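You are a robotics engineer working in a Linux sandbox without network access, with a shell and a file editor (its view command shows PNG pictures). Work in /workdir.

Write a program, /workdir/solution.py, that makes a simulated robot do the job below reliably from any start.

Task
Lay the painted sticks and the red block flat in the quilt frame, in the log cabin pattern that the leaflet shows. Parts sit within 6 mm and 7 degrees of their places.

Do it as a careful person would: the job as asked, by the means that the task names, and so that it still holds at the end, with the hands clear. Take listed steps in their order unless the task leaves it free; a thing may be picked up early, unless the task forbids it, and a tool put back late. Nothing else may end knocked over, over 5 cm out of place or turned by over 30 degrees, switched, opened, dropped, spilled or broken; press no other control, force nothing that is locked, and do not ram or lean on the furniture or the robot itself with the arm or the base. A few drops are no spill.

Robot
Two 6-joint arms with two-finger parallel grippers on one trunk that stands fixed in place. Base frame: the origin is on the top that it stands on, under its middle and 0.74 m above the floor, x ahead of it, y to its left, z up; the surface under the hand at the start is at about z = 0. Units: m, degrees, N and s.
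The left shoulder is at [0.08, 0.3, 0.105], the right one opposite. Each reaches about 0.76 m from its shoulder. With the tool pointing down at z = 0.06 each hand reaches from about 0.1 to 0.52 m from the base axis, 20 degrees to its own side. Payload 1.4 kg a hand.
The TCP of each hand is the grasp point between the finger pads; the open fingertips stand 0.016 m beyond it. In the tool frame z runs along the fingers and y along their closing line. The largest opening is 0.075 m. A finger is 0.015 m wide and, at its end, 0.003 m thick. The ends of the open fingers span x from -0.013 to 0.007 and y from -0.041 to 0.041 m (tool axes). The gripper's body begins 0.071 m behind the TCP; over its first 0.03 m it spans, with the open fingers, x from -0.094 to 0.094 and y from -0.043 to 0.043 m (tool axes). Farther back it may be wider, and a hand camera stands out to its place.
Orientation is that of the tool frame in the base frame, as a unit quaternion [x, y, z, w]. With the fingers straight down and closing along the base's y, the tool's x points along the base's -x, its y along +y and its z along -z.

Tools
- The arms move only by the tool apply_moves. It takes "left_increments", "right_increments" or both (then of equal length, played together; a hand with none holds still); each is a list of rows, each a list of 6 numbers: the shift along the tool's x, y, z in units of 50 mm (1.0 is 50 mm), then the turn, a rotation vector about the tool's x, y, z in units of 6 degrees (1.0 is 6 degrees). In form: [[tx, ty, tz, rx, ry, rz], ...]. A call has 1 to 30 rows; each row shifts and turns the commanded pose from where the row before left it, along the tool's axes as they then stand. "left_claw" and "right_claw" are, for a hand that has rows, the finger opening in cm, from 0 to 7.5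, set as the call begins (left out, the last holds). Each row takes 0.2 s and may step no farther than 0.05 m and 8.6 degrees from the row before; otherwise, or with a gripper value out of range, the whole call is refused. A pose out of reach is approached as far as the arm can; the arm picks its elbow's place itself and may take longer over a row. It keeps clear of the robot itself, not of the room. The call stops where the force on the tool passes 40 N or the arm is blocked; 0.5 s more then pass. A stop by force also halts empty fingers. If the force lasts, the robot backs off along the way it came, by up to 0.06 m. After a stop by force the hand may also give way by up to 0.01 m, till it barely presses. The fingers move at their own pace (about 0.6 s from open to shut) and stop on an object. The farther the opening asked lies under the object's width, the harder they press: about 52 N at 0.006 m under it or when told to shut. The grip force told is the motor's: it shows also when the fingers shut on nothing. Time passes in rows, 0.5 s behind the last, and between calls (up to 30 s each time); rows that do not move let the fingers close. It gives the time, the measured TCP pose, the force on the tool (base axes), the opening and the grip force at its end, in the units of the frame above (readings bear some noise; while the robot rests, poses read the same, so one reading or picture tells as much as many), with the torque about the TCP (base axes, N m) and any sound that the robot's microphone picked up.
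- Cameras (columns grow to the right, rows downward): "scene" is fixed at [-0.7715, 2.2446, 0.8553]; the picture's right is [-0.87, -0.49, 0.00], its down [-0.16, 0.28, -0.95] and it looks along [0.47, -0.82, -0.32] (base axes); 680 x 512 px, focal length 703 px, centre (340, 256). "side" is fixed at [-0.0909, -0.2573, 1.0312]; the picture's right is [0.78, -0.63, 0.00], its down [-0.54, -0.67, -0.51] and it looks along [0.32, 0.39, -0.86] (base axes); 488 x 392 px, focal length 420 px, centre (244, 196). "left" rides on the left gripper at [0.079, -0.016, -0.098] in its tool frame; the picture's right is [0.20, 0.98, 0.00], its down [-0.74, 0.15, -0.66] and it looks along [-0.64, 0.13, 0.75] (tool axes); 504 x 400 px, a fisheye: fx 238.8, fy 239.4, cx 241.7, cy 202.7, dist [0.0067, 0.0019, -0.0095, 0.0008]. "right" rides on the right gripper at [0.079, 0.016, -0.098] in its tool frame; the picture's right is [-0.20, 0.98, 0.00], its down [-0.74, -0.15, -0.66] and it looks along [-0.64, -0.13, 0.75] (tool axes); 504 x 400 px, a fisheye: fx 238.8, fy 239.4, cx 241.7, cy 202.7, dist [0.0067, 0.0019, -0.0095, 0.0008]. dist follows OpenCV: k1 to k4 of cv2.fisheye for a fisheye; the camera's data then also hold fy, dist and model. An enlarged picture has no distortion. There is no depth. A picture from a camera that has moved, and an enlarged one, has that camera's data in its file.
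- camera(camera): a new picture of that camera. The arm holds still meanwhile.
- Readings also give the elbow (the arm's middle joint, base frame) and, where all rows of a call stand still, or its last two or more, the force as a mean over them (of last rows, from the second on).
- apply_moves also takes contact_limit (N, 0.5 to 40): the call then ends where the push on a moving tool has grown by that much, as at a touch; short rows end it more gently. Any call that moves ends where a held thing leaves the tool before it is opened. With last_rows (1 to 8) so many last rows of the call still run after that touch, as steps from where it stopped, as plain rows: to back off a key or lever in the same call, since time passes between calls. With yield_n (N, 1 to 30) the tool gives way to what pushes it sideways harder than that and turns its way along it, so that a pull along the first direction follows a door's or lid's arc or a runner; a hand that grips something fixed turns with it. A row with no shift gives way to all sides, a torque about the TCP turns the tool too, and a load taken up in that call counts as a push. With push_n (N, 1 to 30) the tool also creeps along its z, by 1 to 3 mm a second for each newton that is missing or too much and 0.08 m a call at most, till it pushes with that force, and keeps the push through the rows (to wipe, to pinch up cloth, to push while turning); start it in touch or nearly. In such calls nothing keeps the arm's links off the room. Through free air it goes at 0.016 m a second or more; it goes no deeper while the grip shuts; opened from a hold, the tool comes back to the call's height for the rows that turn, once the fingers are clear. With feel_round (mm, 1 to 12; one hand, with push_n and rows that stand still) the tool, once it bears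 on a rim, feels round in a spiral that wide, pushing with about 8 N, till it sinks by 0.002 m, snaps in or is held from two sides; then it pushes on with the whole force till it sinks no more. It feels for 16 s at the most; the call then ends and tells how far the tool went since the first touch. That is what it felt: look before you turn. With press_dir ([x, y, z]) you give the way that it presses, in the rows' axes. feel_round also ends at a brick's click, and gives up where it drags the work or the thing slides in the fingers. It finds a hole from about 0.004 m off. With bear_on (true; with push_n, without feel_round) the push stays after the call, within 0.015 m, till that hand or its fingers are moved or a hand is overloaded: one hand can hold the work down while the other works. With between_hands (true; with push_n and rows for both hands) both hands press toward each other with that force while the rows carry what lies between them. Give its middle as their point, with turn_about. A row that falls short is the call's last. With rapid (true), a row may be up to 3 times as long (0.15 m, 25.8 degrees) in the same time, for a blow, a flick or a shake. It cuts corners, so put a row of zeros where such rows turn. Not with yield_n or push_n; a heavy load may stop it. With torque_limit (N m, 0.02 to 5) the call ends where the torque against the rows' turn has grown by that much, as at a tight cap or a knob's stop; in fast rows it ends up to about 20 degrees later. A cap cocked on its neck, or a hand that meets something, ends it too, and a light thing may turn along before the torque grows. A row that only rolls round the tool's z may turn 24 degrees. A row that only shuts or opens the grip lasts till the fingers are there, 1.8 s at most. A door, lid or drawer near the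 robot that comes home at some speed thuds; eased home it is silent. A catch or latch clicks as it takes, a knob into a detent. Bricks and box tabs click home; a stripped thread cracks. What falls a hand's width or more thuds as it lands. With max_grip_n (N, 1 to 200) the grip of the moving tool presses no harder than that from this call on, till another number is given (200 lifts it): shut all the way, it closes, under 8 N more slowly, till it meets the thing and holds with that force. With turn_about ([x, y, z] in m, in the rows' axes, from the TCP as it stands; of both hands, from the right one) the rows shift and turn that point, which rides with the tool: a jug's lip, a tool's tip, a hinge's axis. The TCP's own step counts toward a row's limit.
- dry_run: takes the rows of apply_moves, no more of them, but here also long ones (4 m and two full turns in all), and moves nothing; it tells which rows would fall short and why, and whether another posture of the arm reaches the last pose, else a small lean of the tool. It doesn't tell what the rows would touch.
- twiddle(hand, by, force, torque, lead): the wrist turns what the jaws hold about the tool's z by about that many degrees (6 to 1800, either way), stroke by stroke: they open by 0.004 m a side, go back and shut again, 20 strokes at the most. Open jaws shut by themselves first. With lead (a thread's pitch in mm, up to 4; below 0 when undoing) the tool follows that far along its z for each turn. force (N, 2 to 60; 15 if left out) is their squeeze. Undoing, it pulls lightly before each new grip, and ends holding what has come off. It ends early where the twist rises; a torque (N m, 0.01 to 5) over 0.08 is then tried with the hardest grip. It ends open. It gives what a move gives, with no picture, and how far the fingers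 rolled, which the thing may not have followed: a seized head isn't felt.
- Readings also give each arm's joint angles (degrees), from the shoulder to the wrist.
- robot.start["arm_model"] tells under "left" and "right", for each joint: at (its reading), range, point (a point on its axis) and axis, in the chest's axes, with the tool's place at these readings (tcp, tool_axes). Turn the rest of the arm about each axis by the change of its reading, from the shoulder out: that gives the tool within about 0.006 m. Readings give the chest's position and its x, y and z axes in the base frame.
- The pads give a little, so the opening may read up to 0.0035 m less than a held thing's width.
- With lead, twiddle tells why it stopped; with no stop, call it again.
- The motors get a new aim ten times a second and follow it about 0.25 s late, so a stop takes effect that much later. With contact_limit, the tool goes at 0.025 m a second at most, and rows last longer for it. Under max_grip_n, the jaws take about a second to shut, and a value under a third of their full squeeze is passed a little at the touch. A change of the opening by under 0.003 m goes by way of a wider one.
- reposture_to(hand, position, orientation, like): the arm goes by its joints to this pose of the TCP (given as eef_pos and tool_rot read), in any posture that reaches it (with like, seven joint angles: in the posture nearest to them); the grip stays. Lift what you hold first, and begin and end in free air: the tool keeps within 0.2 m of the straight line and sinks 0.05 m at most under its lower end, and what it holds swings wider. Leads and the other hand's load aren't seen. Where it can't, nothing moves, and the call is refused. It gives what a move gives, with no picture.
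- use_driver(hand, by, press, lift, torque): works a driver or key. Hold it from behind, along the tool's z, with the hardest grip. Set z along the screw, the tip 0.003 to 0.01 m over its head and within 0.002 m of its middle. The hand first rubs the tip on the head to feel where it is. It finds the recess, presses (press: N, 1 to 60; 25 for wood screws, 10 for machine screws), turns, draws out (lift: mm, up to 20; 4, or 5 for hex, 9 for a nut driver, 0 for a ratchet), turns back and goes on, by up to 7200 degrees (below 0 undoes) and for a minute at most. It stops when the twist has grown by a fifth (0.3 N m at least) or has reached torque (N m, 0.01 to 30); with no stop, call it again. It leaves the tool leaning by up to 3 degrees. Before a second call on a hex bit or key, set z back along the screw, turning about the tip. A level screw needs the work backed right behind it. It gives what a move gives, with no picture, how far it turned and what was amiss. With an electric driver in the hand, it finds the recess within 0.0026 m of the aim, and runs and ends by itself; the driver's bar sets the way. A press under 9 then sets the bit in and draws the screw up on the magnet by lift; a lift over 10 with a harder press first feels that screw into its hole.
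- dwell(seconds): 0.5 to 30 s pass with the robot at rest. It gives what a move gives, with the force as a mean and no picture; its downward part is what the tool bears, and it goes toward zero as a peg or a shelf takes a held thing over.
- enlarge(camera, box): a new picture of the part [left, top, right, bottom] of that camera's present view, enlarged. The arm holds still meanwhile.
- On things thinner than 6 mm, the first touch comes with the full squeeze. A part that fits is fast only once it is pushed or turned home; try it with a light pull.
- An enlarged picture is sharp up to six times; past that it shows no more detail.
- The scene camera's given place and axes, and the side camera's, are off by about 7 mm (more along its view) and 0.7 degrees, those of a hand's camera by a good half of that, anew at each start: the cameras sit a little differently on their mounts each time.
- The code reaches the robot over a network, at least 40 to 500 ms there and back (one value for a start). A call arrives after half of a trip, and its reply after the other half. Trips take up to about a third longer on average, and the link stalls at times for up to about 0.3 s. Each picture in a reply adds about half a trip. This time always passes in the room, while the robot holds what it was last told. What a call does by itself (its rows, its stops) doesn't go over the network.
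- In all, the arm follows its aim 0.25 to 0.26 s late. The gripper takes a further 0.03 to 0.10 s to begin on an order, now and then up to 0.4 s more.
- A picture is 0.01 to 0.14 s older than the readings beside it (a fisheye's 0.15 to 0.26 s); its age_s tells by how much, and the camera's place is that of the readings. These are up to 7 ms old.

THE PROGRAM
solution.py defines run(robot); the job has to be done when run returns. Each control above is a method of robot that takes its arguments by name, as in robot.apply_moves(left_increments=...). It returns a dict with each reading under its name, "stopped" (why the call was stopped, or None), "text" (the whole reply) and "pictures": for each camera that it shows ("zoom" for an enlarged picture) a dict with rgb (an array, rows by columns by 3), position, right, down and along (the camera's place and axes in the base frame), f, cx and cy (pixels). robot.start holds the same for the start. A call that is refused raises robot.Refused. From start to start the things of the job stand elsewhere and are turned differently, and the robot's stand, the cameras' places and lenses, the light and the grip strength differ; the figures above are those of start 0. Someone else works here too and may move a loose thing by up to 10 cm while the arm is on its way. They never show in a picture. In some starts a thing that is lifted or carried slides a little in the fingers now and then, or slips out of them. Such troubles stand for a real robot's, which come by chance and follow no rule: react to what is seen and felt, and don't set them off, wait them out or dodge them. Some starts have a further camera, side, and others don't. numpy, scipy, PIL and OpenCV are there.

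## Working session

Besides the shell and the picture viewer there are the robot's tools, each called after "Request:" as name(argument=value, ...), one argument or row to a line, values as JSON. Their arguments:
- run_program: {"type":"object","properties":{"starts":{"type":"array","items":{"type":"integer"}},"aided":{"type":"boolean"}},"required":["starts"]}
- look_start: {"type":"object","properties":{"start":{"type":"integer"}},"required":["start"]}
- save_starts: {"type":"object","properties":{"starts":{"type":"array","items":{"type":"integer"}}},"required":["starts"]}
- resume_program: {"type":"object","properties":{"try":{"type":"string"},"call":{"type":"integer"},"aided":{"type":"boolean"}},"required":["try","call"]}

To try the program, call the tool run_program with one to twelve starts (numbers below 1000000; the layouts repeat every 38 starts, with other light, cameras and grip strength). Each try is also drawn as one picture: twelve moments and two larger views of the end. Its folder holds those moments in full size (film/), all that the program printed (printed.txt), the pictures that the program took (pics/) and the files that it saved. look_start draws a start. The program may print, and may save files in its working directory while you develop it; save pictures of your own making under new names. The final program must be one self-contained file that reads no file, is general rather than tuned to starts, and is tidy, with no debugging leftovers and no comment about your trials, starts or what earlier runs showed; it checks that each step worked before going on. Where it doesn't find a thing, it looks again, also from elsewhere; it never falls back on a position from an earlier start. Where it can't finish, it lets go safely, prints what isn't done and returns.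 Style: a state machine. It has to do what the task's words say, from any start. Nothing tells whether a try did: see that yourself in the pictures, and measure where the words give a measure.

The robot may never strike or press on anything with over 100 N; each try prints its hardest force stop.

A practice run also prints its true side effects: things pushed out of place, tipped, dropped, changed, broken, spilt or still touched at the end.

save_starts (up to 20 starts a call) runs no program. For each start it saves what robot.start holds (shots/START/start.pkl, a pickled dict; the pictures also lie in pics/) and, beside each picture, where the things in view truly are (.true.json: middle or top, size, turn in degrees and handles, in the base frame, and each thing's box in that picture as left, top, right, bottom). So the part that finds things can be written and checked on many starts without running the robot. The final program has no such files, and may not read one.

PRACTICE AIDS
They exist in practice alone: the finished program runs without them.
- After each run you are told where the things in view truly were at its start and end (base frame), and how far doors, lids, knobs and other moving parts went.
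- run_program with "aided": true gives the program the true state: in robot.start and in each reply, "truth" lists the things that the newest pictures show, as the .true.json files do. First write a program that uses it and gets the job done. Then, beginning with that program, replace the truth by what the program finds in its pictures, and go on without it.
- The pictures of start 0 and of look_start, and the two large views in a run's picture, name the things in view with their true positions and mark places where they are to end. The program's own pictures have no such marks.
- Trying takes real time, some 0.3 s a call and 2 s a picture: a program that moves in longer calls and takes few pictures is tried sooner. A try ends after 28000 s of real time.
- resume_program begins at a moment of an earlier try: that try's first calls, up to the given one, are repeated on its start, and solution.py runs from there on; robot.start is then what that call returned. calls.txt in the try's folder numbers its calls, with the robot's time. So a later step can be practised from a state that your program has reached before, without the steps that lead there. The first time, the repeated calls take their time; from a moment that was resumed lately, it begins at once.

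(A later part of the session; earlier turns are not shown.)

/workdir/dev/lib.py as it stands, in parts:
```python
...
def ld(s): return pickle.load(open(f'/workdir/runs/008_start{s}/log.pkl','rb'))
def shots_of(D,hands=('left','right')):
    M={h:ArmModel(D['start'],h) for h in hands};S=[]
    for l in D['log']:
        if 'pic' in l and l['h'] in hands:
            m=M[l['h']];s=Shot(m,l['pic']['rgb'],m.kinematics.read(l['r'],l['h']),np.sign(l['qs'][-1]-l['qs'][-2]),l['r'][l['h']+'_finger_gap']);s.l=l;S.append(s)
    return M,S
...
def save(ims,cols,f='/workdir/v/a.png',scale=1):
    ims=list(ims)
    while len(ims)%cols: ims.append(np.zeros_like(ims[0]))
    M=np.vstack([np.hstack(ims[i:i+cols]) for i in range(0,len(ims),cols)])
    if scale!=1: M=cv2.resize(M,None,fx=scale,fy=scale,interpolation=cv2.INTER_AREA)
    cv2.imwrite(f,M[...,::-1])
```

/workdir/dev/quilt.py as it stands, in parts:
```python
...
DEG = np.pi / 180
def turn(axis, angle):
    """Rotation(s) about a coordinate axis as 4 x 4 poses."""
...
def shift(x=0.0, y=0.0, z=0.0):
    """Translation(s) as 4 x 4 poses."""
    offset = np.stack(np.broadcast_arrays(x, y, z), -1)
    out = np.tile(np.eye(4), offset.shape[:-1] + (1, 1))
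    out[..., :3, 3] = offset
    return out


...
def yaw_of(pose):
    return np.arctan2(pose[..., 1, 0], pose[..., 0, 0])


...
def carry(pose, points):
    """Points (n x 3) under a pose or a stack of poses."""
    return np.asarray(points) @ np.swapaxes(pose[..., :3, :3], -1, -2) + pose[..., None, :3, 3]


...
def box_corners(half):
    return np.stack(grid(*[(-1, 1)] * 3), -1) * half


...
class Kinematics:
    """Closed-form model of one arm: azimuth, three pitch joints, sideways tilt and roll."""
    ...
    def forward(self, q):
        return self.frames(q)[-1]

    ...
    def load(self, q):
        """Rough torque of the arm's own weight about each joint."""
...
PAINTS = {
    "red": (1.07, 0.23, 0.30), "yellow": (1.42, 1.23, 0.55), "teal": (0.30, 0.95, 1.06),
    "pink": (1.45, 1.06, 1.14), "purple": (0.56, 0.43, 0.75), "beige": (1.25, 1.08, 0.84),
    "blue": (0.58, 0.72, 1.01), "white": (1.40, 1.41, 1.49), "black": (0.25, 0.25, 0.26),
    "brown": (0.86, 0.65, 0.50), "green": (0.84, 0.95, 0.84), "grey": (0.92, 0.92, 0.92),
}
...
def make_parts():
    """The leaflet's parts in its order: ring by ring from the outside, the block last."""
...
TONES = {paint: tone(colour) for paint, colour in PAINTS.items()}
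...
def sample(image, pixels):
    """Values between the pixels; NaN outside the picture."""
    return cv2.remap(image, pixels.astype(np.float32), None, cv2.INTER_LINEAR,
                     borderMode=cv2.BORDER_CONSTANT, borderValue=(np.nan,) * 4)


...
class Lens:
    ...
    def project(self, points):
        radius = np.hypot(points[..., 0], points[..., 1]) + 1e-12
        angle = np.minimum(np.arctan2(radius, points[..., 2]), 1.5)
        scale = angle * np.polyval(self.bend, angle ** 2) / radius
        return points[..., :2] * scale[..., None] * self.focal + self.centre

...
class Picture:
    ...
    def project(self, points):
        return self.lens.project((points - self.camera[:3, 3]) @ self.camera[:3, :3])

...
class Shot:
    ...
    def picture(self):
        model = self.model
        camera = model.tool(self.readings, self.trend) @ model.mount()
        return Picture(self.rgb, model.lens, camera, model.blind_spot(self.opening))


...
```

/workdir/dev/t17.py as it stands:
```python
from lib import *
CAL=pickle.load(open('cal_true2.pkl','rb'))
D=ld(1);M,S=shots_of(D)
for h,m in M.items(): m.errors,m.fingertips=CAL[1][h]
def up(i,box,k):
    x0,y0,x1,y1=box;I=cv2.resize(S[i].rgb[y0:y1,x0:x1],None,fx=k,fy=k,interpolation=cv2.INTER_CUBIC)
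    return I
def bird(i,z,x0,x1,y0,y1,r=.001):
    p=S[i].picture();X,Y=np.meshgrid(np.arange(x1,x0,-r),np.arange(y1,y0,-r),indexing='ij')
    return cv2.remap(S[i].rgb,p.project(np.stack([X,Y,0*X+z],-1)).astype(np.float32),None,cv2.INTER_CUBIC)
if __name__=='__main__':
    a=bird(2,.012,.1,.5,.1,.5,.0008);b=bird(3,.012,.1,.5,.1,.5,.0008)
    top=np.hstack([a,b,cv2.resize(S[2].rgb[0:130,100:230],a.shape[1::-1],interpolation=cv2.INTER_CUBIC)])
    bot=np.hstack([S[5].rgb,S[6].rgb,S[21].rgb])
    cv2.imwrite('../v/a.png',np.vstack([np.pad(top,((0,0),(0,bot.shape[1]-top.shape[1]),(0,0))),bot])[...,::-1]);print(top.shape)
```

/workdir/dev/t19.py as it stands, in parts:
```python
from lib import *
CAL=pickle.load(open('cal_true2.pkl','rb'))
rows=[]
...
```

View /workdir/start0/pics/000_side.png

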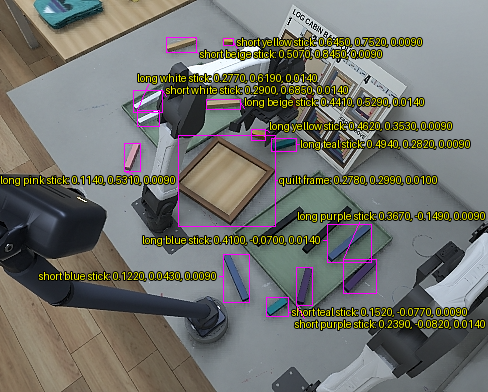

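View /workdir/start0/pics/000_left.png

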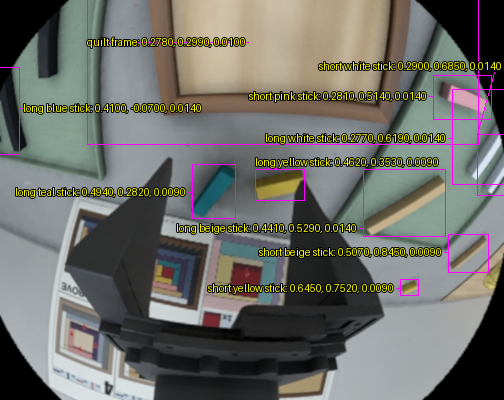

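View /workdir/start0/pics/000_scene.png

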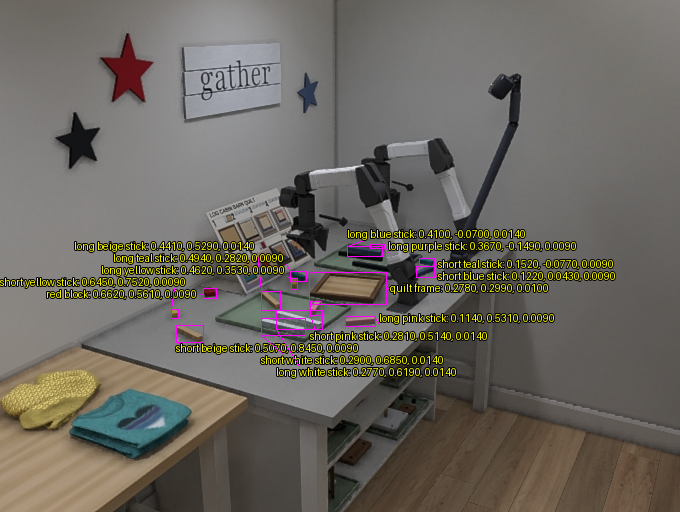

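```bash
cd /workdir; cat dev/t21.py; echo ------; cat dev/t13.py; echo -----; cat dev/t18.py; echo ----; cat dev/t12.py; ls runs | head -80; nproc; free -g
```

```text
from lib import *
for s in (9,13):
    D=pickle.load(open(f'../runs/009_start{s}/log.pkl','rb'));k=Kinematics(D['start'],'left');L=D['log']
    g=lambda n:np.array([l[n] for l in L])
    m0,qt,aim,m,n,size,base=(g(x) for x in ('m0','qt','aim','m','n','size','base'));d=(qt-m0)/DEG;lag=(aim-m)/DEG
    print('start',s,'creep',np.std([(l['later']-l['m'])/DEG for l in L if 'later' in l],0))
    for b in range(3):
        K=base==b;print(' base',b,'load',k.load(m[K]).mean(0),'up',np.array([np.mean(lag[K&(d[:,j]>.3),j]) for j in range(6)]),'down',np.array([np.mean(lag[K&(d[:,j]<-.3),j]) for j in range(6)]))
    res=np.zeros_like(lag)
    for b in range(3):
        for j in range(6):
            for sg in (1,-1):
                K=(base==b)&(d[:,j]*sg>0);res[K,j]=(lag[K,j]-np.mean(lag[K&(np.abs(d[:,j])>.3),j]))*sg
    for nn in (1,2,4,8):
        K=(n==nn);print(' n',nn,'mean',np.array([np.mean(res[K&(np.abs(d[:,j])>.1),j]) for j in range(6)]),'sd',np.array([np.std(res[K&(np.abs(d[:,j])>.1),j]) for j in range(6)]),'tcp',np.sqrt(np.mean((k.forward(m[K])-k.forward(qt[K]))[:,:3,3]**2,0))*1e3)
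    for sz in (.0015,.005,.02):
        K=size==sz;print(' size',sz,'mean',np.array([np.mean(res[K&(np.abs(d[:,j])>.1),j]) for j in range(6)]),'sd',np.array([np.std(res[K&(np.abs(d[:,j])>.1),j]) for j in range(6)]),'tcp',np.sqrt(np.mean((k.forward(m[K])-k.forward(qt[K]))[:,:3,3]**2,0))*1e3)
    print(np.diff(g('clock'))[:12],n[1:13])
------
from lib import *
import collections,cProfile,pstats
CAL=pickle.load(open('cal.pkl','rb'));R=[]
def main():
  for s in [int(x) for x in sys.argv[1:]]:
    D=ld(s);M,S=shots_of(D);P=make_parts();t0=time.time()
    for h,m in M.items(): m.errors,m.fingertips=CAL[s][h]
    found=collections.defaultdict(list);fp=[]
    for i,x in enumerate(S):
        p=x.picture();T={t['name']:t for t in x.l['truth']}
        for part in P:
            part.rest=.011
            for sc,g in p.guesses(part,2.5*MM):
                if sc<.15: continue
                f=p.fit(part,g,[.004,.004,.004,.6*DEG,.6*DEG,4*DEG],5)
                if not f.good(4,.8): continue
                t=T.get(part.name);d=np.linalg.norm(f.pose[:3,3]-p.camera[:3,3])
                if t and np.linalg.norm(f.pose[:2,3]-t['centre'][:2])<.04: found[part.name].append((d,*(f.pose[:3,3]-t['centre'])*1e3,sc));R.append((s,part.name,*found[part.name][-1]))
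                elif 'black' in part.name: found[part.name].append((d,*f.pose[:3,3]*1e3,sc))
                else: fp.append((i,part.name,f.pose[:3,3].round(3),round(sc,2)))
    print(s,'%.0fs'%(time.time()-t0),{n.name[:1]+n.paint[:3]:len(found[n.name]) for n in P});print('  FP',fp)
    for n in ('long black stick','short black stick'): print('  ',np.array(found[n]).round(1).tolist())
cProfile.run('main()','/tmp/prof');pstats.Stats('/tmp/prof').sort_stats('tottime').print_stats(8)
for c in list(PAINTS)[:8]:
    v=np.array([r[2:] for r in R if c in r[1]]);a=v[v[:,0]<.3];b=v[v[:,0]>=.3]
    print(c,len(a),a[:,3].mean().round(1),a[:,3].std().round(1),len(b),b[:,3].mean().round(1),b[:,3].std().round(1),np.percentile(v[:,4],[5,50]))
-----
from t17 import *
def tri(obs):
    A=np.zeros((3,3));b=np.zeros(3)
    for i,u in obs:
        p=S[i].picture();d=p.camera[:3,:3]@p.lens.rays(np.array(u,float));Q=np.eye(3)-np.outer(d,d);A+=Q;b+=Q@p.camera[:3,3]
    return np.linalg.solve(A,b)*1e3
def onz(i,u):
    p=S[i].picture();d=p.camera[:3,:3]@p.lens.rays(np.array(u,float));return (p.camera[:3,3]-d*p.camera[2,3]/d[2])*1e3
print('bot+y',tri([(5,(397,85)),(6,(167,59)),(21,(291,133))]),'top+y',tri([(5,(433,273)),(6,(140,272))]),'bot-y',tri([(5,(186,152)),(21,(66,74))]),'rear',onz(6,(176,140)))
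ims=[]
for s in (1,7,22,28,14,2):
    D=ld(s);M,S=shots_of(D)
    for h,m in M.items(): m.errors,m.fingertips=CAL[s][h]
    X,Y=np.meshgrid(np.arange(.85,-.1,-.0035),np.arange(1.0,-1.0,-.0035),indexing='ij');P=np.stack([X,Y,0*X+.012],-1);best=np.zeros(X.shape);I=np.zeros(X.shape+(3,),np.float32)
    for x in S:
        if x.l['h']=='right' and s in (2,): continue
        p=x.picture();c=sample(p.colours,p.project(P));q=np.where(np.isfinite(c[...,0]),p.camera[2,3]/np.linalg.norm(P-p.camera[:3,3],axis=-1)**2,0);k=q>best;I[k]=c[k];best[k]=q[k]
    I=np.clip(I*140,0,255).astype(np.uint8)
    for v in np.arange(-1,1,.1): I[:6,int((1-v)/.0035)-1]=(255,0,0)
    for v in np.arange(0,.85,.1): I[int((.85-v)/.0035),:6]=(255,0,0)
    ims.append(I)
save(ims,2)
----
from lib import *
OUT={}
for s in [int(x) for x in sys.argv[1:]]:
    D=ld(s);M,S=shots_of(D);F=make_frame();t0=time.time()
    for m in M.values(): m.find_fingertips([x for x in S if x.model is m and x.opening>.07])
    for rnd,(spread,reach) in enumerate([([.04,.04,.025,4*DEG,4*DEG,8*DEG],40),([.02,.02,.004,.8*DEG,.8*DEG,5*DEG],15)]):
        G=[];bad=0
        for x in S:
            p=x.picture();gs=[g for g in p.guesses(F,6*MM) if .1<g[1][0,3]<.5 and abs(g[1][1,3])<.5]
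            if not gs: continue
            sc,g=max(gs,key=lambda g:g[0]);f=p.fit(F,g,spread,reach)
            t=[t for t in x.l['truth'] if t['name']=='quilt frame']
            if f.good(): G.append(Sighting(F,x,p,f));x.f=f
            elif t and np.linalg.norm(p.camera[:3,3]-t[0]['centre'])<.33: bad+=1
        pl=calibrate(list(M.values()),G)
        print(s,rnd,[sum(g.shot.model is m for g in G) for m in M.values()],bad,'%.1fs'%(time.time()-t0),np.median(pl[:,:2],0)*1e3,np.abs(np.diff(pl[:,:2],axis=0)).max()*1e3)
    print([t['centre'] for t in S[10].l['truth'] if t['name']=='quilt frame'])
    for m in M.values(): print('  ',errs(m),(m.tip_pixels(m.fingertips[0],m.errors)-m.fingertips[1]).ravel())
    OUT[s]={h:(m.errors,m.fingertips) for h,m in M.items()}
pickle.dump(OUT,open('cal.pkl','wb'))
003_start3
004_start9
005_start13
005_start7
005_start9
006_start9
007_start0
008_start0
008_start1
008_start11
008_start12
008_start14
008_start18
008_start2
008_start22
008_start28
008_start33
008_start37
008_start7
009_start1
009_start13
009_start7
009_start9
2
               total        used        free      shared  buff/cache   available
Mem:               3           0           3           0           0           3
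Swap:              0           0           0
```

```bash
cd /workdir; ls -la v | head -40; ls runs; ls runs/001_start0/pics 2>/dev/null | head -40; ls pics | head
```

```text
total 2916
drwxr-xr-x 2 agent agent    4096 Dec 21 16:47 .
drwxr-xr-x 9 agent agent    4096 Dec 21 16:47 ..
-rw-r--r-- 1 agent agent 1227454 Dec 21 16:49 a.png
-rw-r--r-- 1 agent agent   39845 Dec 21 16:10 b.png
-rw-r--r-- 1 agent agent 1706111 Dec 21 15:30 c.png
003_start3
004_start9
005_start13
005_start7
005_start9
006_start9
007_start0
008_start0
008_start1
008_start11
008_start12
008_start14
008_start18
008_start2
008_start22
008_start28
008_start33
008_start37
008_start7
009_start1
009_start13
009_start7
009_start9
```

```bash
cd /workdir/dev; cat > t22.py <<'E'
from lib import *
for s in (9,13):
    D=pickle.load(open(f'../runs/009_start{s}/log.pkl','rb'));k=Kinematics(D['start'],'left');L=D['log']
    g=lambda n:np.array([l[n] for l in L])
    m0,qt,aim,m,n,size,base=(g(x) for x in ('m0','qt','aim','m','n','size','base'));d=(qt-m0)/DEG;lag=(aim-m)/DEG
    K=np.where(base==2)[0][:14]
    for i in K: print(n[i],size[i],'qt',qt[i]/DEG,'d',d[i],'lag',lag[i])
    K=base<2
    for nn in (1,2,4,8):
        J=K&(n==nn);print(nn,np.sqrt(np.mean((k.forward(m[J])-k.forward(qt[J]))[:,:3,3]**2,0))*1e3, np.sqrt(np.mean((m[J]-qt[J])**2,0))/DEG)
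    for sz in (.0015,.005,.02):
        J=K&(size==sz);print(sz,np.sqrt(np.mean((k.forward(m[J])-k.forward(qt[J]))[:,:3,3]**2,0))*1e3, np.sqrt(np.mean((m[J]-qt[J])**2,0))/DEG)
print(k.low/DEG,k.high/DEG,k.links,k.tcp,k.shoulder)
E
python t22.py
```

```text
2 0.02 qt [25.25 38.28 49.63 89.59  5.16  3.48] d [ 3.14 -1.68  5.42 -5.45  5.16  4.78] lag [ 0.45 -0.84  0.58 -0.55  0.79  0.35]
4 0.0015 qt [25.09 39.17 48.64 90.52  4.64  3.6 ] d [ 0.03  0.65 -1.01  0.78 -0.18 -0.  ] lag [ 0.3   0.71 -0.61  0.45  0.1   0.06]
1 0.0015 qt [24.7  38.81 48.78 90.6   3.82  3.38] d [-0.25 -0.25  0.13  0.12 -0.27 -0.13] lag [-0.28 -0.7   0.25  0.37 -0.13 -0.49]
8 0.0015 qt [24.57 39.38 48.28 91.    3.33  2.83] d [-0.14  0.48 -0.85  0.38 -0.16 -0.57] lag [-0.23  1.   -1.34  0.77 -0.31 -0.54]
2 0.005 qt [24.23 37.69 50.15 90.08  2.2   3.04] d [-0.3  -1.29  1.13 -0.55 -0.99  0.13] lag [-0.23 -1.13  0.33 -0.03 -0.36  0.41]
4 0.0015 qt [24.03 38.64 49.47 90.52  1.98  2.68] d [-0.16  0.42 -0.95  0.81 -0.13 -0.42] lag [-0.24  0.92 -1.27  0.99 -0.17 -0.29]
8 0.005 qt [24.79 39.09 50.29 89.58  3.44  3.02] d [ 0.79  0.78  0.15 -0.35  1.74  0.52] lag [ 0.35  0.7   0.03 -0.09  0.59  0.49]
2 0.005 qt [23.79 37.75 51.73 89.03  2.77  0.87] d [-0.92 -1.25  0.88 -0.23 -0.53 -2.13] lag [-0.2  -0.55 -0.12  0.17 -0.08 -0.2 ]
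2 0.005 qt [23.19 38.17 50.62 89.07  1.69  0.56] d [-0.53  0.48 -1.84  0.61 -0.71 -0.05] lag [-0.31  0.7  -0.34  0.18 -0.35 -0.31]
2 0.02 qt [18.51 34.97 54.76 90.09 -3.66 -1.07] d [-4.72 -3.1   4.4   0.8  -5.25 -1.47] lag [-0.29 -1.02  0.42  0.43 -0.2  -0.44]
1 0.005 qt [18.79 35.97 53.05 91.96 -3.12 -1.34] d [ 0.27  0.58 -1.9   1.91  0.78 -0.24] lag [ 0.3   1.06 -1.7   1.21  0.51 -0.4 ]
2 0.005 qt [18.83 35.54 52.31 92.26 -3.11 -1.35] d [ 0.07  0.04 -1.84  1.11  0.07  0.05] lag [ 0.29  0.46 -1.11  0.62  0.44  0.52]
8 0.005 qt [19.62 34.33 54.35 91.46 -2.16  0.01] d [ 0.81 -1.25  1.53 -0.58  0.95  1.41] lag [ 0.58 -0.46 -0.29  0.11  0.89  0.68]
1 0.005 qt [19.29 33.01 56.93 89.63 -2.34 -1.05] d [-0.01 -1.18  1.69 -1.32  0.26 -0.85] lag [ 0.02 -0.37 -0.39  0.1   0.42 -0.43]
1 [0.82 0.92 0.93] [0.18 0.16 0.28 0.14 0.22 0.19]
2 [0.69 0.77 0.71] [0.18 0.16 0.21 0.16 0.25 0.18]
4 [0.94 0.62 1.07] [0.12 0.15 0.27 0.16 0.23 0.16]
8 [0.99 0.55 1.01] [0.15 0.17 0.27 0.2  0.24 0.16]
0.0015 [0.94 0.76 0.91] [0.13 0.16 0.25 0.16 0.21 0.16]
0.005 [0.77 0.67 0.91] [0.16 0.17 0.25 0.18 0.24 0.19]
0.02 [0.9  0.7  1.01] [0.18 0.16 0.26 0.15 0.26 0.15]
8 0.0015 qt [13.23 38.96 46.   94.95  0.28 23.41] d [ 0.11  0.   -0.07  0.37  0.3   0.02] lag [ 0.11 -0.05 -0.05  0.23  0.33  0.09]
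8 0.0015 qt [13.45 39.01 45.65 94.94  0.49 23.46] d [ 0.06 -0.    0.2  -0.18  0.09 -0.04] lag [ 0.29 -0.06  0.51 -0.26  0.36 -0.33]
1 0.005 qt [13.6  39.4  45.32 94.49  0.08 22.95] d [ 0.17  0.38 -0.42 -0.31 -0.5  -0.45] lag [ 0.33  0.52 -0.43 -0.25 -0.25 -0.52]
1 0.0015 qt [13.9  39.23 45.83 93.98  0.1  23.1 ] d [ 0.37 -0.26  0.68 -0.36  0.22  0.1 ] lag [ 0.27 -0.93  1.   -0.66  0.36  0.28]
2 0.005 qt [13.53 40.18 44.59 94.72 -0.44 25.65] d [-0.36  0.62 -0.84  0.48 -0.64  2.35] lag [-0.26  0.78 -0.55  0.39 -0.37  0.22]
8 0.0015 qt [13.55 39.68 45.08 94.46 -0.67 25.93] d [ 0.02 -0.32  0.54 -0.26 -0.16  0.03] lag [-0.02 -0.6  -0.02  0.17 -0.32 -0.  ]
4 0.02 qt [15.15 37.26 47.47 93.95  1.26 23.32] d [ 1.46 -2.42  1.77  0.06  2.06 -2.88] lag [ 0.39 -1.23  0.92 -0.09  0.32 -0.45]
4 0.02 qt [ 9.38 36.07 51.13 90.08 -5.48 20.66] d [-5.66 -1.82  3.97 -4.37 -6.86 -2.64] lag [-0.32 -0.94  0.66 -0.36 -0.52 -0.21]
1 0.0015 qt [ 9.9  36.92 50.47 90.42 -5.02 20.71] d [ 0.47  0.51 -0.6   0.37  0.39  0.31] lag [ 0.34  0.92 -0.61  0.35  0.04  0.29]
4 0.005 qt [ 9.85 38.52 47.63 92.76 -5.17 19.91] d [ 0.02  1.92 -2.84  2.29 -0.56 -0.99] lag [ 0.18  1.2  -1.53  1.13 -0.33 -0.65]
2 0.005 qt [10.02 39.16 46.33 94.78 -5.18 20.81] d [ 0.24  1.24 -2.24  2.74  0.11  0.72] lag [ 0.33  0.56 -0.51  0.45  0.35  0.29]
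2 0.005 qt [10.14 39.9  43.97 97.18 -4.59 22.08] d [ 0.18  0.7  -2.27  2.45  0.5   1.09] lag [ 0.29  0.72 -0.59  2.12  0.27  0.25]
4 0.005 qt [10.72 42.96 38.73 98.73 -3.65 22.96] d [ 0.6   3.17 -5.23  3.27  0.76  0.66] lag [ 0.37  0.82 -0.76  4.27  0.41  0.23]
4 0.005 qt [10.62 43.08 38.49 95.48 -3.65 21.28] d [ 0.    0.35 -0.39  0.62 -0.04 -1.91] lag [ 0.14  0.53 -0.17  1.3  -0.33 -0.38]
1 [0.41 0.96 0.86] [0.12 0.16 0.23 0.24 0.23 0.27]
2 [0.75 0.5  1.04] [0.13 0.17 0.21 0.24 0.18 0.19]
4 [0.65 0.58 0.91] [0.13 0.15 0.18 0.19 0.15 0.21]
8 [0.62 0.61 1.2 ] [0.13 0.18 0.23 0.17 0.12 0.23]
0.0015 [0.57 0.77 1.02] [0.14 0.13 0.21 0.2  0.18 0.23]
0.005 [0.61 0.45 0.97] [0.1  0.19 0.21 0.22 0.17 0.21]
0.02 [0.74 0.64 1.11] [0.14 0.18 0.22 0.21 0.13 0.22]
[-173.    -88.    -11.74  -74.26  -88.   -118.  ] [148.   118.   161.26 101.74  88.   118.  ] [0.26 0.25 0.07] [0.04 0.   0.17] (np.float64(0.020000999975001255), np.float64(0.1051))
```

```bash
cd /workdir; ls runs/003_start3 runs/003_start3/pics runs/004_start9/pics | head -60; python -c "
import json;d=json.load(open('shots/0/pics/'+__import__('os').listdir('shots/0/pics')[0].split('.')[0]+'.true.json'));print(str(d)[:900])"; ls shots/0/pics
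```

```text
runs/003_start3:
calls.txt
film.png
printed.txt
solution.py
{'time_s': 0.0, 'things': [{'name': 'quilt frame', 'centre': [0.278, 0.299, 0.01], 'size': [0.213, 0.213, 0.02], 'yaw': 15.0, 'tilt': 0, 'foot_top_z': [0.0, 0.02], 'box': [309, 272, 386, 304]}, {'name': 'red block', 'centre': [0.662, 0.561, 0.009], 'size': [0.036, 0.036, 0.018], 'yaw': -133.0, 'tilt': 0, 'foot_top_z': [0.0, 0.018], 'box': [203, 288, 216, 298]}, {'name': 'short yellow stick', 'centre': [0.645, 0.752, 0.009], 'size': [0.036, 0.018, 0.018], 'yaw': 139.0, 'tilt': 0, 'foot_top_z': [0.0, 0.018], 'box': [171, 309, 178, 318]}, {'name': 'long yellow stick', 'centre': [0.462, 0.353, 0.009], 'size': [0.054, 0.018, 0.018], 'yaw': 122.0, 'tilt': 0, 'foot_top_z': [0.0, 0.018], 'box': [291, 278, 297, 289]}, {'name': 'short teal stick', 'centre': [0.152, -0.077, 0.009], 'size': [0.054, 0.018, 0.018], 'yaw': 176.0, 'tilt': 0, 'foot_top_z': [0.0, 0.018], 'box': [419, 258, 434, 266]}, {'na
000_left.json
000_left.png
000_left.true.json
000_right.json
000_right.png
000_right.true.json
000_scene.json
000_scene.png
000_scene.true.json
000_side.json
000_side.png
000_side.true.jsonls: cannot access 'runs/003_start3/pics': No such file or directory
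ls: cannot access 'runs/004_start9/pics': No such file or directory
```

```bash
cd /workdir; cp solution.py dev/probe_control.py; python - <<'E'
import pickle,numpy as np
for s in range(38):
    d=pickle.load(open(f'shots/{s}/start.pkl','rb'))
    if 'side' in d['pictures']: print(s,np.round(d['pictures']['side']['position'],2),end='; ')
E
cat > solution.py <<'E'
import numpy as np
from PIL import Image
def run(robot):
    r=robot.apply_moves(left_increments=[[0,0.9,0,0,0,0]]*4+[[0.9,0,0,0,0,0]]*4)
    r=robot.enlarge(camera='side',box=[270,0,430,170])
    Image.fromarray(r['pictures']['zoom']['rgb']).save('/workdir/v/leaf.png')
E
```

```text
0 [-0.09 -0.26  1.03]; 1 [-0.09  0.58  0.95]; 2 [-0.79  1.82  1.46]; 3 [-0.24 -0.31  0.9 ]; 4 [-0.14 -0.31  0.91]; 5 [-0.19  0.73  0.9 ]; 6 [0.63 0.87 0.91]; 7 [-0.3  -0.61  0.68]; 8 [-0.33  1.45  1.29]; 9 [-0.15 -0.37  0.99]; 10 [0.01 0.84 1.04]; 11 [-0.18 -0.31  0.97]; 12 [-0.75  1.45  1.15]; 13 [-0.69  1.81  1.28]; 14 [-0.29  0.95  1.2 ]; 15 [-0.08  0.87  0.95]; 16 [0.6  0.87 0.87]; 17 [-0.52  1.3   1.36]; 18 [-0.03  0.45  1.21]; 19 [0.35 0.92 0.87]; 20 [-0.23 -0.33  0.87]; 21 [0.58 0.91 0.97]; 22 [-0.    0.37  1.14]; 23 [-0.01  2.12  1.34]; 24 [-0.24 -0.2   1.01]; 25 [-0.01 -0.35  1.02]; 26 [0.08 1.59 1.15]; 27 [-0.88  1.8   1.3 ]; 28 [-0.3  -0.35  0.89]; 29 [-0.16  0.91  0.89]; 30 [-0.05 -0.7   0.94]; 31 [-0.16 -0.33  0.99]; 32 [-0.49  1.38  1.21]; 33 [0.48 1.29 1.07]; 34 [0.6  1.08 0.79]; 35 [-0.23  1.08  1.29]; 36 [-0.38 -0.45  0.67]; 37 [-0.2  -0.2   1.02]; 
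```

Request:
run_program(
  starts=[0],
)

```text
start 0: the program ran to its end; ended at 3 s after 2 calls; force stops 0; side effects: none; picture: runs/010_start0/film.png
truly, at the start (base frame, m): quilt frame middle [0.278, 0.299, 0.01], turned 15.0 degrees; red block middle [0.662, 0.561, 0.009], turned -133.0 degrees; short yellow stick middle [0.645, 0.752, 0.009], turned 139.0 degrees; long yellow stick middle [0.462, 0.353, 0.009], turned 122.0 degrees; short teal stick middle [0.152, -0.077, 0.009], turned 176.0 degrees; long teal stick middle [0.494, 0.282, 0.009], turned 160.0 degrees; short pink stick middle [0.281, 0.514, 0.014], turned 106.0 degrees; long pink stick middle [0.114, 0.531, 0.009], turned 40.0 degrees; short purple stick middle [0.239, -0.082, 0.014], turned 33.0 degrees; long purple stick middle [0.367, -0.149, 0.009], turned -176.0 degrees; short beige stick middle [0.507, 0.845, 0.009], turned -14.0 degrees; long beige stick middle [0.441, 0.529, 0.014], turned -33.0 degrees; short blue stick middle [0.122, 0.043, 0.009], turned -106.0 degrees; long blue stick middle [0.41, -0.07, 0.014], turned 0.0 degrees; short white stick middle [0.29, 0.685, 0.014], turned 0.0 degrees; long white stick middle [0.277, 0.619, 0.014], turned 175.0 degrees
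truly, at the end (base frame, m): quilt frame middle [0.278, 0.299, 0.01], turned 15.0 degrees; red block middle [0.662, 0.561, 0.009], turned -133.0 degrees; short yellow stick middle [0.645, 0.752, 0.009], turned 139.0 degrees; long yellow stick middle [0.462, 0.353, 0.009], turned 122.0 degrees; short teal stick middle [0.152, -0.077, 0.009], turned 176.0 degrees; long teal stick middle [0.494, 0.282, 0.009], turned 160.0 degrees; short pink stick middle [0.281, 0.514, 0.014], turned 106.0 degrees; long pink stick middle [0.114, 0.531, 0.009], turned 40.0 degrees; short purple stick middle [0.239, -0.082, 0.014], turned 33.0 degrees; long purple stick middle [0.367, -0.149, 0.009], turned -176.0 degrees; short beige stick middle [0.507, 0.845, 0.009], turned -14.0 degrees; long beige stick middle [0.441, 0.529, 0.014], turned -33.0 degrees; short blue stick middle [0.122, 0.043, 0.009], turned -106.0 degrees; long blue stick middle [0.41, -0.07, 0.014], turned 0.0 degrees; short white stick middle [0.29, 0.685, 0.014], turned 0.0 degrees; long white stick middle [0.277, 0.619, 0.014], turned 175.0 degrees
```

View /workdir/v/leaf.png

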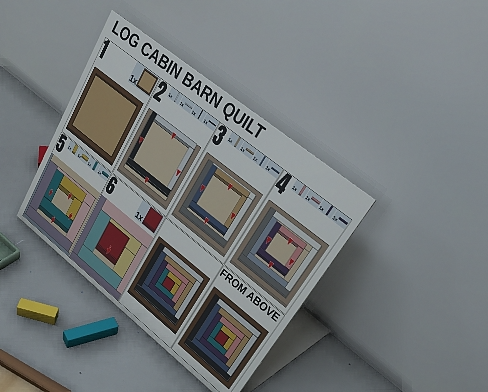

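```bash
cd /workdir/dev; cat > t23.py <<'E'
from lib import *
I=np.full((440,440,3),128,np.uint8)
for p in make_parts():
    c=carry(p.slot,box_corners(p.half))[:,:2]*2000
    uv=np.c_[220-c[:,1],220-c[:,0]]
    cv2.fillConvexPoly(I,cv2.convexHull(uv.round().astype(np.int32)),tuple(float(x) for x in np.array(PAINTS[p.paint])*160))
    cv2.polylines(I,[cv2.convexHull(uv.round().astype(np.int32))],True,(0,0,0))
    print(p.name,p.half*2e3,p.slot[:3,3]*1e3,yaw_of(p.slot)/DEG)
save([I],1,'/workdir/v/b.png')
E
python t23.py
```

```text
long black stick [180.  18.  18.] [-81.45  -0.    20.1 ] -90.0
short black stick [162.  18.  18.] [ 9.   81.45 20.1 ] -180.0
long white stick [162.  18.  18.] [81.45 -9.   20.1 ] 90.00000000000001
short white stick [144.  18.  18.] [  0.   -81.45  20.1 ] 1.4033418597069752e-14
long blue stick [144.  18.  18.] [-63.45  -0.    20.1 ] -90.0
short blue stick [126.  18.  18.] [ 9.   63.45 20.1 ] -180.0
long beige stick [126.  18.  18.] [63.45 -9.   20.1 ] 90.00000000000001
short beige stick [108.  18.  18.] [  0.   -63.45  20.1 ] 1.4033418597069752e-14
long purple stick [108.  18.  18.] [-45.45  -0.    20.1 ] -90.0
short purple stick [90. 18. 18.] [ 9.   45.45 20.1 ] -180.0
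long pink stick [90. 18. 18.] [45.45 -9.   20.1 ] 90.00000000000001
short pink stick [72. 18. 18.] [  0.   -45.45  20.1 ] 1.4033418597069752e-14
long teal stick [72. 18. 18.] [-27.45  -0.    20.1 ] -90.0
short teal stick [54. 18. 18.] [ 9.   27.45 20.1 ] -180.0
long yellow stick [54. 18. 18.] [27.45 -9.   20.1 ] 90.00000000000001
short yellow stick [36. 18. 18.] [  0.   -27.45  20.1 ] 1.4033418597069752e-14
red block [36. 36. 18.] [ 0.   0.  20.1] 0.0
```

View /workdir/v/b.png

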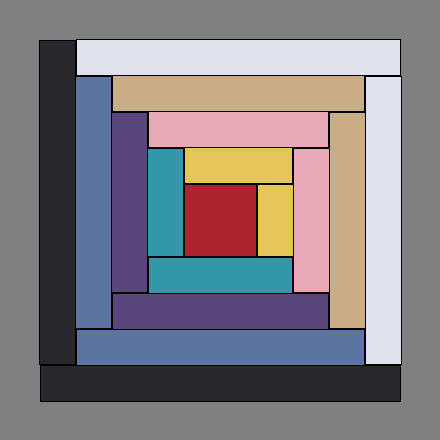

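```bash
cd /workdir; cat > solution.py <<'E'
import numpy as np
from PIL import Image
def run(robot):
    r=robot.apply_moves(left_increments=[[0.9,0,0,0,0,0]]*2+[[0,-0.9,0,0,0,0]]*1+[[0,0,0,0,1.3,0]]*8+[[0,0,0,0,0,0]]*3)
    r=robot.camera(camera='left')
    Image.fromarray(r['pictures']['left']['rgb']).save('/workdir/v/leaf0.png')
    p=r['pictures']['left']
    P=np.array([0.58,0.297-0.155,0.062])-p['position'];v=np.array([P@p['right'],P@p['down'],P@p['along']]);rr=np.hypot(v[0],v[1]);a=np.arctan2(rr,v[2])
    u=np.array([p['cx'],p['cy']])+v[:2]/rr*a*p['f'];print(u)
    r=robot.enlarge(camera='left',box=[int(u[0]-60),int(u[1]-50),int(u[0]+60),int(u[1]+50)])
    Image.fromarray(r['pictures']['zoom']['rgb']).save('/workdir/v/leaf1.png')
    r=robot.apply_moves(left_increments=[[0,0,0,0,-1.3,0]]*8+[[0,0.9,0,0,0,0]]*5)
    r=robot.enlarge(camera='side',box=[325,110,395,175])
    Image.fromarray(r['pictures']['zoom']['rgb']).save('/workdir/v/leaf.png')
E
```

```text
(no output)
```

Request:
run_program(
  starts=[0],
)

```text
start 0: the program ran to its end; ended at 7 s after 5 calls; force stops 0; side effects: none; picture: runs/011_start0/film.png
truly, at the start (base frame, m): quilt frame middle [0.278, 0.299, 0.01], turned 15.0 degrees; red block middle [0.662, 0.561, 0.009], turned -133.0 degrees; short yellow stick middle [0.645, 0.752, 0.009], turned 139.0 degrees; long yellow stick middle [0.462, 0.353, 0.009], turned 122.0 degrees; short teal stick middle [0.152, -0.077, 0.009], turned 176.0 degrees; long teal stick middle [0.494, 0.282, 0.009], turned 160.0 degrees; short pink stick middle [0.281, 0.514, 0.014], turned 106.0 degrees; long pink stick middle [0.114, 0.531, 0.009], turned 40.0 degrees; short purple stick middle [0.239, -0.082, 0.014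], turned 33.0 degrees; long purple stick middle [0.367, -0.149, 0.009], turned -176.0 degrees; short beige stick middle [0.507, 0.845, 0.009], turned -14.0 degrees; long beige stick middle [0.441, 0.529, 0.014], turned -33.0 degrees; short blue stick middle [0.122, 0.043, 0.009], turned -106.0 degrees; long blue stick middle [0.41, -0.07, 0.014], turned 0.0 degrees; short white stick middle [0.29, 0.685, 0.014], turned 0.0 degrees; long white stick middle [0.277, 0.619, 0.014], turned 175.0 degrees
truly, at the end (base frame, m): quilt frame middle [0.278, 0.299, 0.01], turned 15.0 degrees; red block middle [0.662, 0.561, 0.009], turned -133.0 degrees; short yellow stick middle [0.645, 0.752, 0.009], turned 139.0 degrees; long yellow stick middle [0.462, 0.353, 0.009], turned 122.0 degrees; short teal stick middle [0.152, -0.077, 0.009], turned 176.0 degrees; long teal stick middle [0.494, 0.282, 0.009], turned 160.0 degrees; short pink stick middle [0.281, 0.514, 0.014], turned 106.0 degrees; long pink stick middle [0.114, 0.531, 0.009], turned 40.0 degrees; short purple stick middle [0.239, -0.082, 0.014], turned 33.0 degrees; long purple stick middle [0.367, -0.149, 0.009], turned -176.0 degrees; short beige stick middle [0.507, 0.845, 0.009], turned -14.0 degrees; long beige stick middle [0.441, 0.529, 0.014], turned -33.0 degrees; short blue stick middle [0.122, 0.043, 0.009], turned -106.0 degrees; long blue stick middle [0.41, -0.07, 0.014], turned 0.0 degrees; short white stick middle [0.29, 0.685, 0.014], turned 0.0 degrees; long white stick middle [0.277, 0.619, 0.014], turned 175.0 degrees
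[129.17383546 335.7133624 ]
```

```bash
cd /workdir; python -c "
from PIL import Image
a=Image.open('v/leaf.png');b=Image.open('v/leaf1.png').rotate(180);print(a.size,b.size)
c=Image.new('RGB',(a.width+b.width,max(a.height,b.height)));c.paste(a,(0,0));c.paste(b,(a.width,0));c=c.resize((int(c.width*1.5),int(c.height*1.5)),Image.LANCZOS);c.save('v/a.png')"
```

```text
(488, 392) (504, 504)
```

View /workdir/v/a.png

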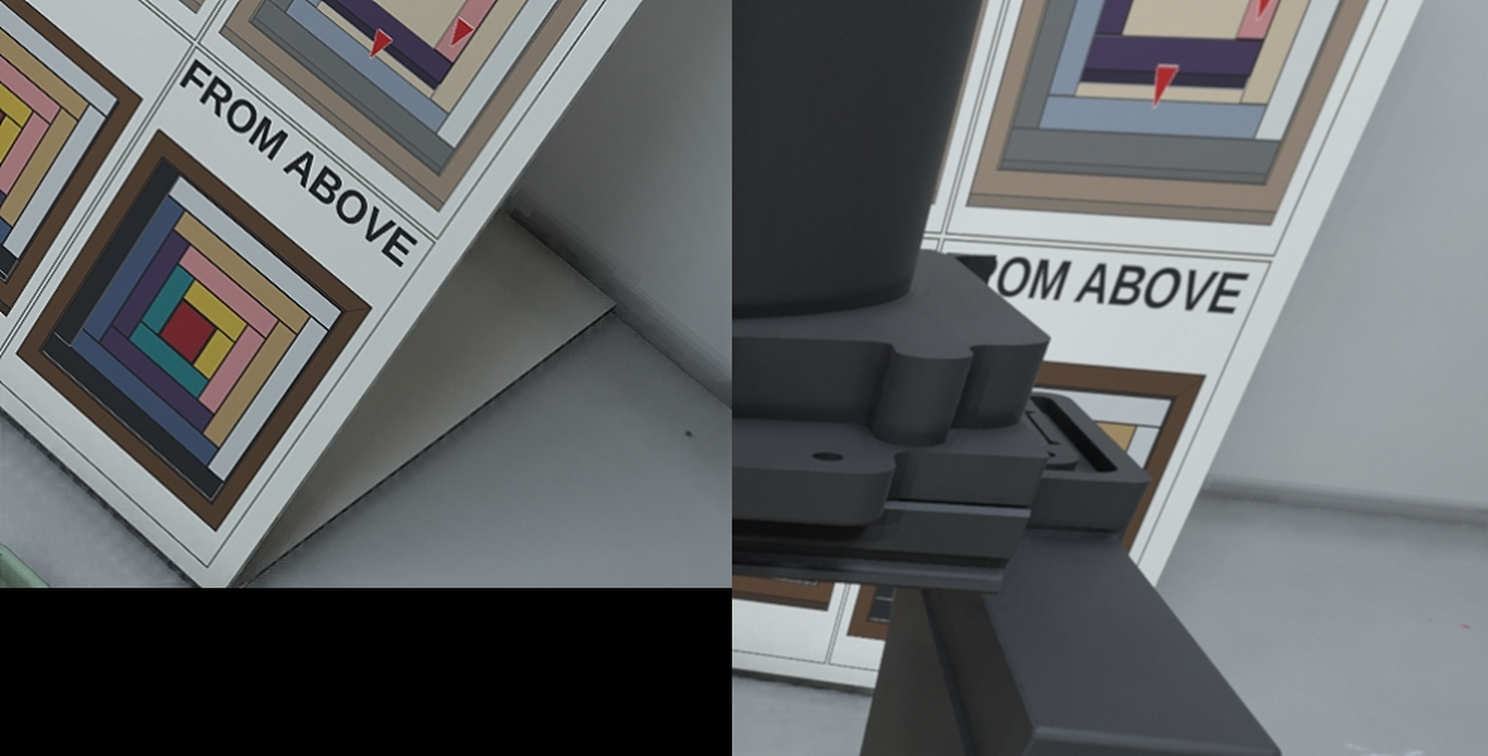

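```bash
cd /workdir; df -h . | tail -1; du -sh runs; ls runs/011_start0 runs/011_start0/pics; cat runs/011_start0/calls.txt | cut -c1-200; grep -n "pic\|camera" runs/008_start1/solution.py | cut -c1-220; cd dev; python - <<'E'
from lib import *
L=pickle.load(open('lay.pkl','rb'));print(type(L),str(L[0])[:300])
D=ld(1);print(D['log'][3].keys());r=D['log'][3]['r'];print(r.keys());print(r['text'][:1200]);print(D['log'][3]['pic'].keys())
E
```

```text
/dev/vda        252G  2.0G   80G   3% /
398M	runs
runs/011_start0:
calls.txt
film
film.png
pics
printed.txt
solution.py

runs/011_start0/pics:
000_left.json
000_left.png
000_right.json
000_right.png
000_scene.json
000_scene.png
000_side.json
000_side.png
002_left.json
002_left.png
003_zoom.json
003_zoom.png
006_zoom.json
006_zoom.png
1 1.9 s apply_moves
2 2.1 s camera
3 2.7 s enlarge
4 6.4 s apply_moves
5 6.6 s enlarge
1:import sys,os,time,pickle
25:        p=s.robot.camera(camera=s.h)
26:        s.log.append(dict(h=s.h,pic=list(p['pictures'].values())[0],r={k:v for k,v in s.r.items() if k not in('pictures','truth')},q=s.q.copy(),qs=list(s.qs),truth=p.get('truth'),**kw))
65:    pickle.dump(dict(start=robot.start,log=log),open('log.pkl','wb'))
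<class 'dict'> {'quilt frame': {'name': 'quilt frame', 'centre': [0.278, 0.299, 0.01], 'size': [0.213, 0.213, 0.02], 'yaw': 15.0, 'tilt': 0, 'foot_top_z': [0.0, 0.02], 'box': [87, -56, 478, 144]}, 'red block': {'name': 'red block', 'centre': [0.662, 0.561, 0.009], 'size': [0.036, 0.036, 0.018], 'yaw': -133.0, 'til
dict_keys(['h', 'pic', 'r', 'q', 'qs', 'truth', 'kind'])
dict_keys(['stopped', 'text', 'clock', 'left_eef_pos', 'left_tool_rot', 'left_wrist_force', 'left_ft_torque', 'left_finger_gap', 'left_gripper_force', 'left_joint angles', 'left_elbow', 'right_eef_pos', 'right_tool_rot', 'right_wrist_force', 'right_ft_torque', 'right_finger_gap', 'right_gripper_force', 'right_joint angles', 'right_elbow', "left joints allow a turn about the tool's z of", 'chest position', 'chest axes'])
clock: 8.8
left_eef_pos: [0.2311, 0.5046, 0.1273]
left_tool_rot: [0.34, 0.94, -0.006, -0.003]
left_wrist_force: [-0.3, -0.8, -2.6]
left_ft_torque: [0.06, 0.0, -0.02]
left_finger_gap: 0.0024
left_gripper_force: 0.0
left_joint angles: [-40.7, 0.4, 0.0, 103.7, 76.8, 90.0, -80.5]
left_elbow: [0.0786, 0.3123, 0.3698]
right_eef_pos: [0.1852, -0.5188, 0.1188]
right_tool_rot: [0.5, 0.866, 0.0, -0.002]
right_wrist_force: [2.7, -3.4, 1.5]
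right_ft_torque: [0.02, 0.01, -0.04]
right_finger_gap: 0.075
right_gripper_force: 0.0
right_joint angles: [-60.1, 5.4, 0.0, 100.3, 74.5, 90.2, -0.1]
right_elbow: [0.083, -0.3395, 0.3664]
left joints allow a turn about the tool's z of: [30.0, -210.0]
chest position: [-0.0001, -0.0001, 0.105]
chest axes: [[1.0, 0.0, 0.0], [0.0, 1.0, 0.0], [0.0, 0.0, 1.0]]
dict_keys(['position', 'right', 'down', 'along', 'f', 'cx', 'cy', 'fy', 'dist', 'model', 'age_s', 'rgb'])
```

```bash
cd /workdir/dev; python - <<'E'
from lib import *
L=pickle.load(open('lay.pkl','rb'))
fr=np.array([[*L[s]['quilt frame']['centre'][:2],L[s]['quilt frame']['yaw']] for s in range(38)])
for s in range(38):
    f=L[s]['quilt frame'];c=np.array(f['centre'][:2]);P=np.array([t['centre'][:2] for n,t in L[s].items() if n!='quilt frame'])
    r=np.minimum(np.linalg.norm(P-(.06,.3),axis=1),np.linalg.norm(P-(.06,-.3),axis=1))
    print(s,c,f['yaw'],'rL %.2f rR %.2f'%(np.linalg.norm(c-(.06,.3)),np.linalg.norm(c-(.06,-.3))),'y %.2f..%.2f'%(P[:,1].min(),P[:,1].max()),np.sort(r)[[0,-3,-2,-1]])
E
```

```text
0 [0.28 0.3 ] 15.0 rL 0.22 rR 0.64 y -0.15..0.84 [0.24 0.66 0.7  0.74]
1 [0.21 0.01] 94.0 rL 0.33 rR 0.34 y -0.37..0.51 [0.1  0.4  0.47 0.54]
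2 [0.37 0.24] 167.0 rL 0.31 rR 0.62 y -0.20..0.76 [0.13 0.47 0.54 0.57]
3 [0.25 0.3 ] -90.0 rL 0.19 rR 0.63 y -0.16..0.80 [0.14 0.43 0.55 0.61]
4 [0.32 0.26] -91.0 rL 0.26 rR 0.62 y -0.12..0.74 [0.16 0.45 0.52 0.63]
5 [0.21 0.1 ] -10.0 rL 0.25 rR 0.42 y -0.24..0.61 [0.14 0.48 0.48 0.51]
6 [0.31 0.21] -90.0 rL 0.26 rR 0.57 y -0.33..0.72 [0.14 0.49 0.56 0.66]
7 [ 0.33 -0.12] -95.0 rL 0.50 rR 0.32 y -0.47..0.39 [0.13 0.5  0.54 0.56]
8 [0.28 0.23] -90.0 rL 0.23 rR 0.57 y -0.24..0.73 [0.22 0.44 0.62 0.63]
9 [0.31 0.09] -88.0 rL 0.33 rR 0.46 y -0.29..0.62 [0.16 0.38 0.42 0.51]
10 [0.33 0.3 ] -90.0 rL 0.27 rR 0.66 y -0.21..0.78 [0.13 0.51 0.63 0.64]
11 [0.31 0.29] -88.0 rL 0.25 rR 0.64 y -0.10..0.80 [0.13 0.55 0.64 0.71]
12 [0.28 0.28] 4.0 rL 0.22 rR 0.62 y -0.08..0.71 [0.1  0.53 0.61 0.73]
13 [0.22 0.1 ] 93.0 rL 0.25 rR 0.43 y -0.29..0.58 [0.19 0.44 0.46 0.46]
14 [0.31 0.08] -95.0 rL 0.33 rR 0.46 y -0.37..0.55 [0.09 0.46 0.47 0.55]
15 [0.31 0.22] -93.0 rL 0.27 rR 0.58 y -0.20..0.72 [0.1  0.47 0.56 0.68]
16 [0.29 0.16] 176.0 rL 0.27 rR 0.52 y -0.34..0.69 [0.18 0.51 0.51 0.51]
17 [0.24 0.2 ] 7.0 rL 0.20 rR 0.53 y -0.28..0.72 [0.19 0.45 0.55 0.59]
18 [0.33 0.29] -90.0 rL 0.27 rR 0.64 y -0.15..0.83 [0.11 0.54 0.64 0.71]
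19 [0.31 0.27] -176.0 rL 0.26 rR 0.62 y -0.17..0.72 [0.17 0.47 0.49 0.62]
20 [0.31 0.25] -95.0 rL 0.26 rR 0.60 y -0.13..0.81 [0.18 0.58 0.6  0.63]
21 [0.32 0.17] -89.0 rL 0.28 rR 0.54 y -0.34..0.72 [0.1  0.44 0.47 0.64]
22 [0.3  0.22] -88.0 rL 0.25 rR 0.58 y -0.23..0.75 [0.13 0.5  0.51 0.64]
23 [0.4 0.2] -92.0 rL 0.35 rR 0.61 y -0.32..0.71 [0.12 0.44 0.44 0.59]
24 [0.32 0.28] -90.0 rL 0.26 rR 0.63 y -0.15..0.81 [0.11 0.46 0.55 0.62]
25 [0.31 0.17] -89.0 rL 0.29 rR 0.53 y -0.29..0.66 [0.16 0.47 0.54 0.64]
26 [0.27 0.24] -90.0 rL 0.21 rR 0.58 y -0.22..0.62 [0.15 0.4  0.43 0.6 ]
27 [0.32 0.18] -86.0 rL 0.29 rR 0.55 y -0.20..0.69 [0.19 0.4  0.57 0.64]
28 [0.33 0.19] -92.0 rL 0.29 rR 0.55 y -0.17..0.67 [0.09 0.49 0.58 0.68]
29 [0.32 0.2 ] -90.0 rL 0.28 rR 0.56 y -0.37..0.76 [0.16 0.49 0.54 0.65]
30 [ 0.35 -0.12] 99.0 rL 0.51 rR 0.34 y -0.62..0.35 [0.13 0.44 0.48 0.56]
31 [0.31 0.18] -91.0 rL 0.28 rR 0.54 y -0.17..0.67 [0.13 0.47 0.48 0.58]
32 [0.31 0.08] -93.0 rL 0.34 rR 0.46 y -0.43..0.62 [0.11 0.44 0.54 0.55]
33 [0.36 0.29] -92.0 rL 0.30 rR 0.66 y -0.16..0.79 [0.14 0.54 0.62 0.66]
34 [0.34 0.28] 4.0 rL 0.28 rR 0.64 y -0.21..0.80 [0.13 0.53 0.59 0.65]
35 [0.28 0.3 ] -96.0 rL 0.22 rR 0.64 y -0.09..0.79 [0.16 0.48 0.57 0.64]
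36 [0.23 0.12] -88.0 rL 0.25 rR 0.46 y -0.27..0.65 [0.1  0.44 0.45 0.52]
37 [0.33 0.3 ] -95.0 rL 0.27 rR 0.66 y -0.12..0.87 [0.14 0.58 0.69 0.7 ]
```

```bash
cd /workdir/dev; cat > t24.py <<'E'
from lib import *
CAL=pickle.load(open('cal_true2.pkl','rb'))
def pics(s):
    D=ld(s);M,S=shots_of(D)
    for h,m in M.items(): m.errors,m.fingertips=CAL[s][h]
    return [x.picture() for x in S]
SL=turn(1,-62.3*DEG)
if __name__=='__main__':
  ims=[]
  for s,y0 in ((0,.297),(7,-.12),(22,.22)):
    P=pics(s)
    V,Uu=np.meshgrid(np.arange(.35,-.05,-.0015),np.arange(.3,-.3,-.0015),indexing='ij');pts=carry(shift(.545,y0)@SL,np.stack([V,Uu,0*V],-1))
    A=0;W=1e-9;C=0
    for p in P:
        px=p.project(pts);c=sample(p.colours,px);t=sample(p.tones,px);w=np.isfinite(c[...,:1])/np.linalg.norm(pts-p.camera[:3,3],axis=-1,keepdims=True)**4
        A=A+np.nan_to_num(c)*w;W=W+w;C=C+w*(np.linalg.norm(t[...,:2]-TONES['grey'][:2],axis=-1,keepdims=True)>.9)
    ims+=[np.clip(A/W*140,0,255).astype(np.uint8),np.repeat(C/W*255,3,-1).astype(np.uint8)]
  save(ims[0::2]+ims[1::2],3)
E
python t24.py
```

```text
(no output)
```

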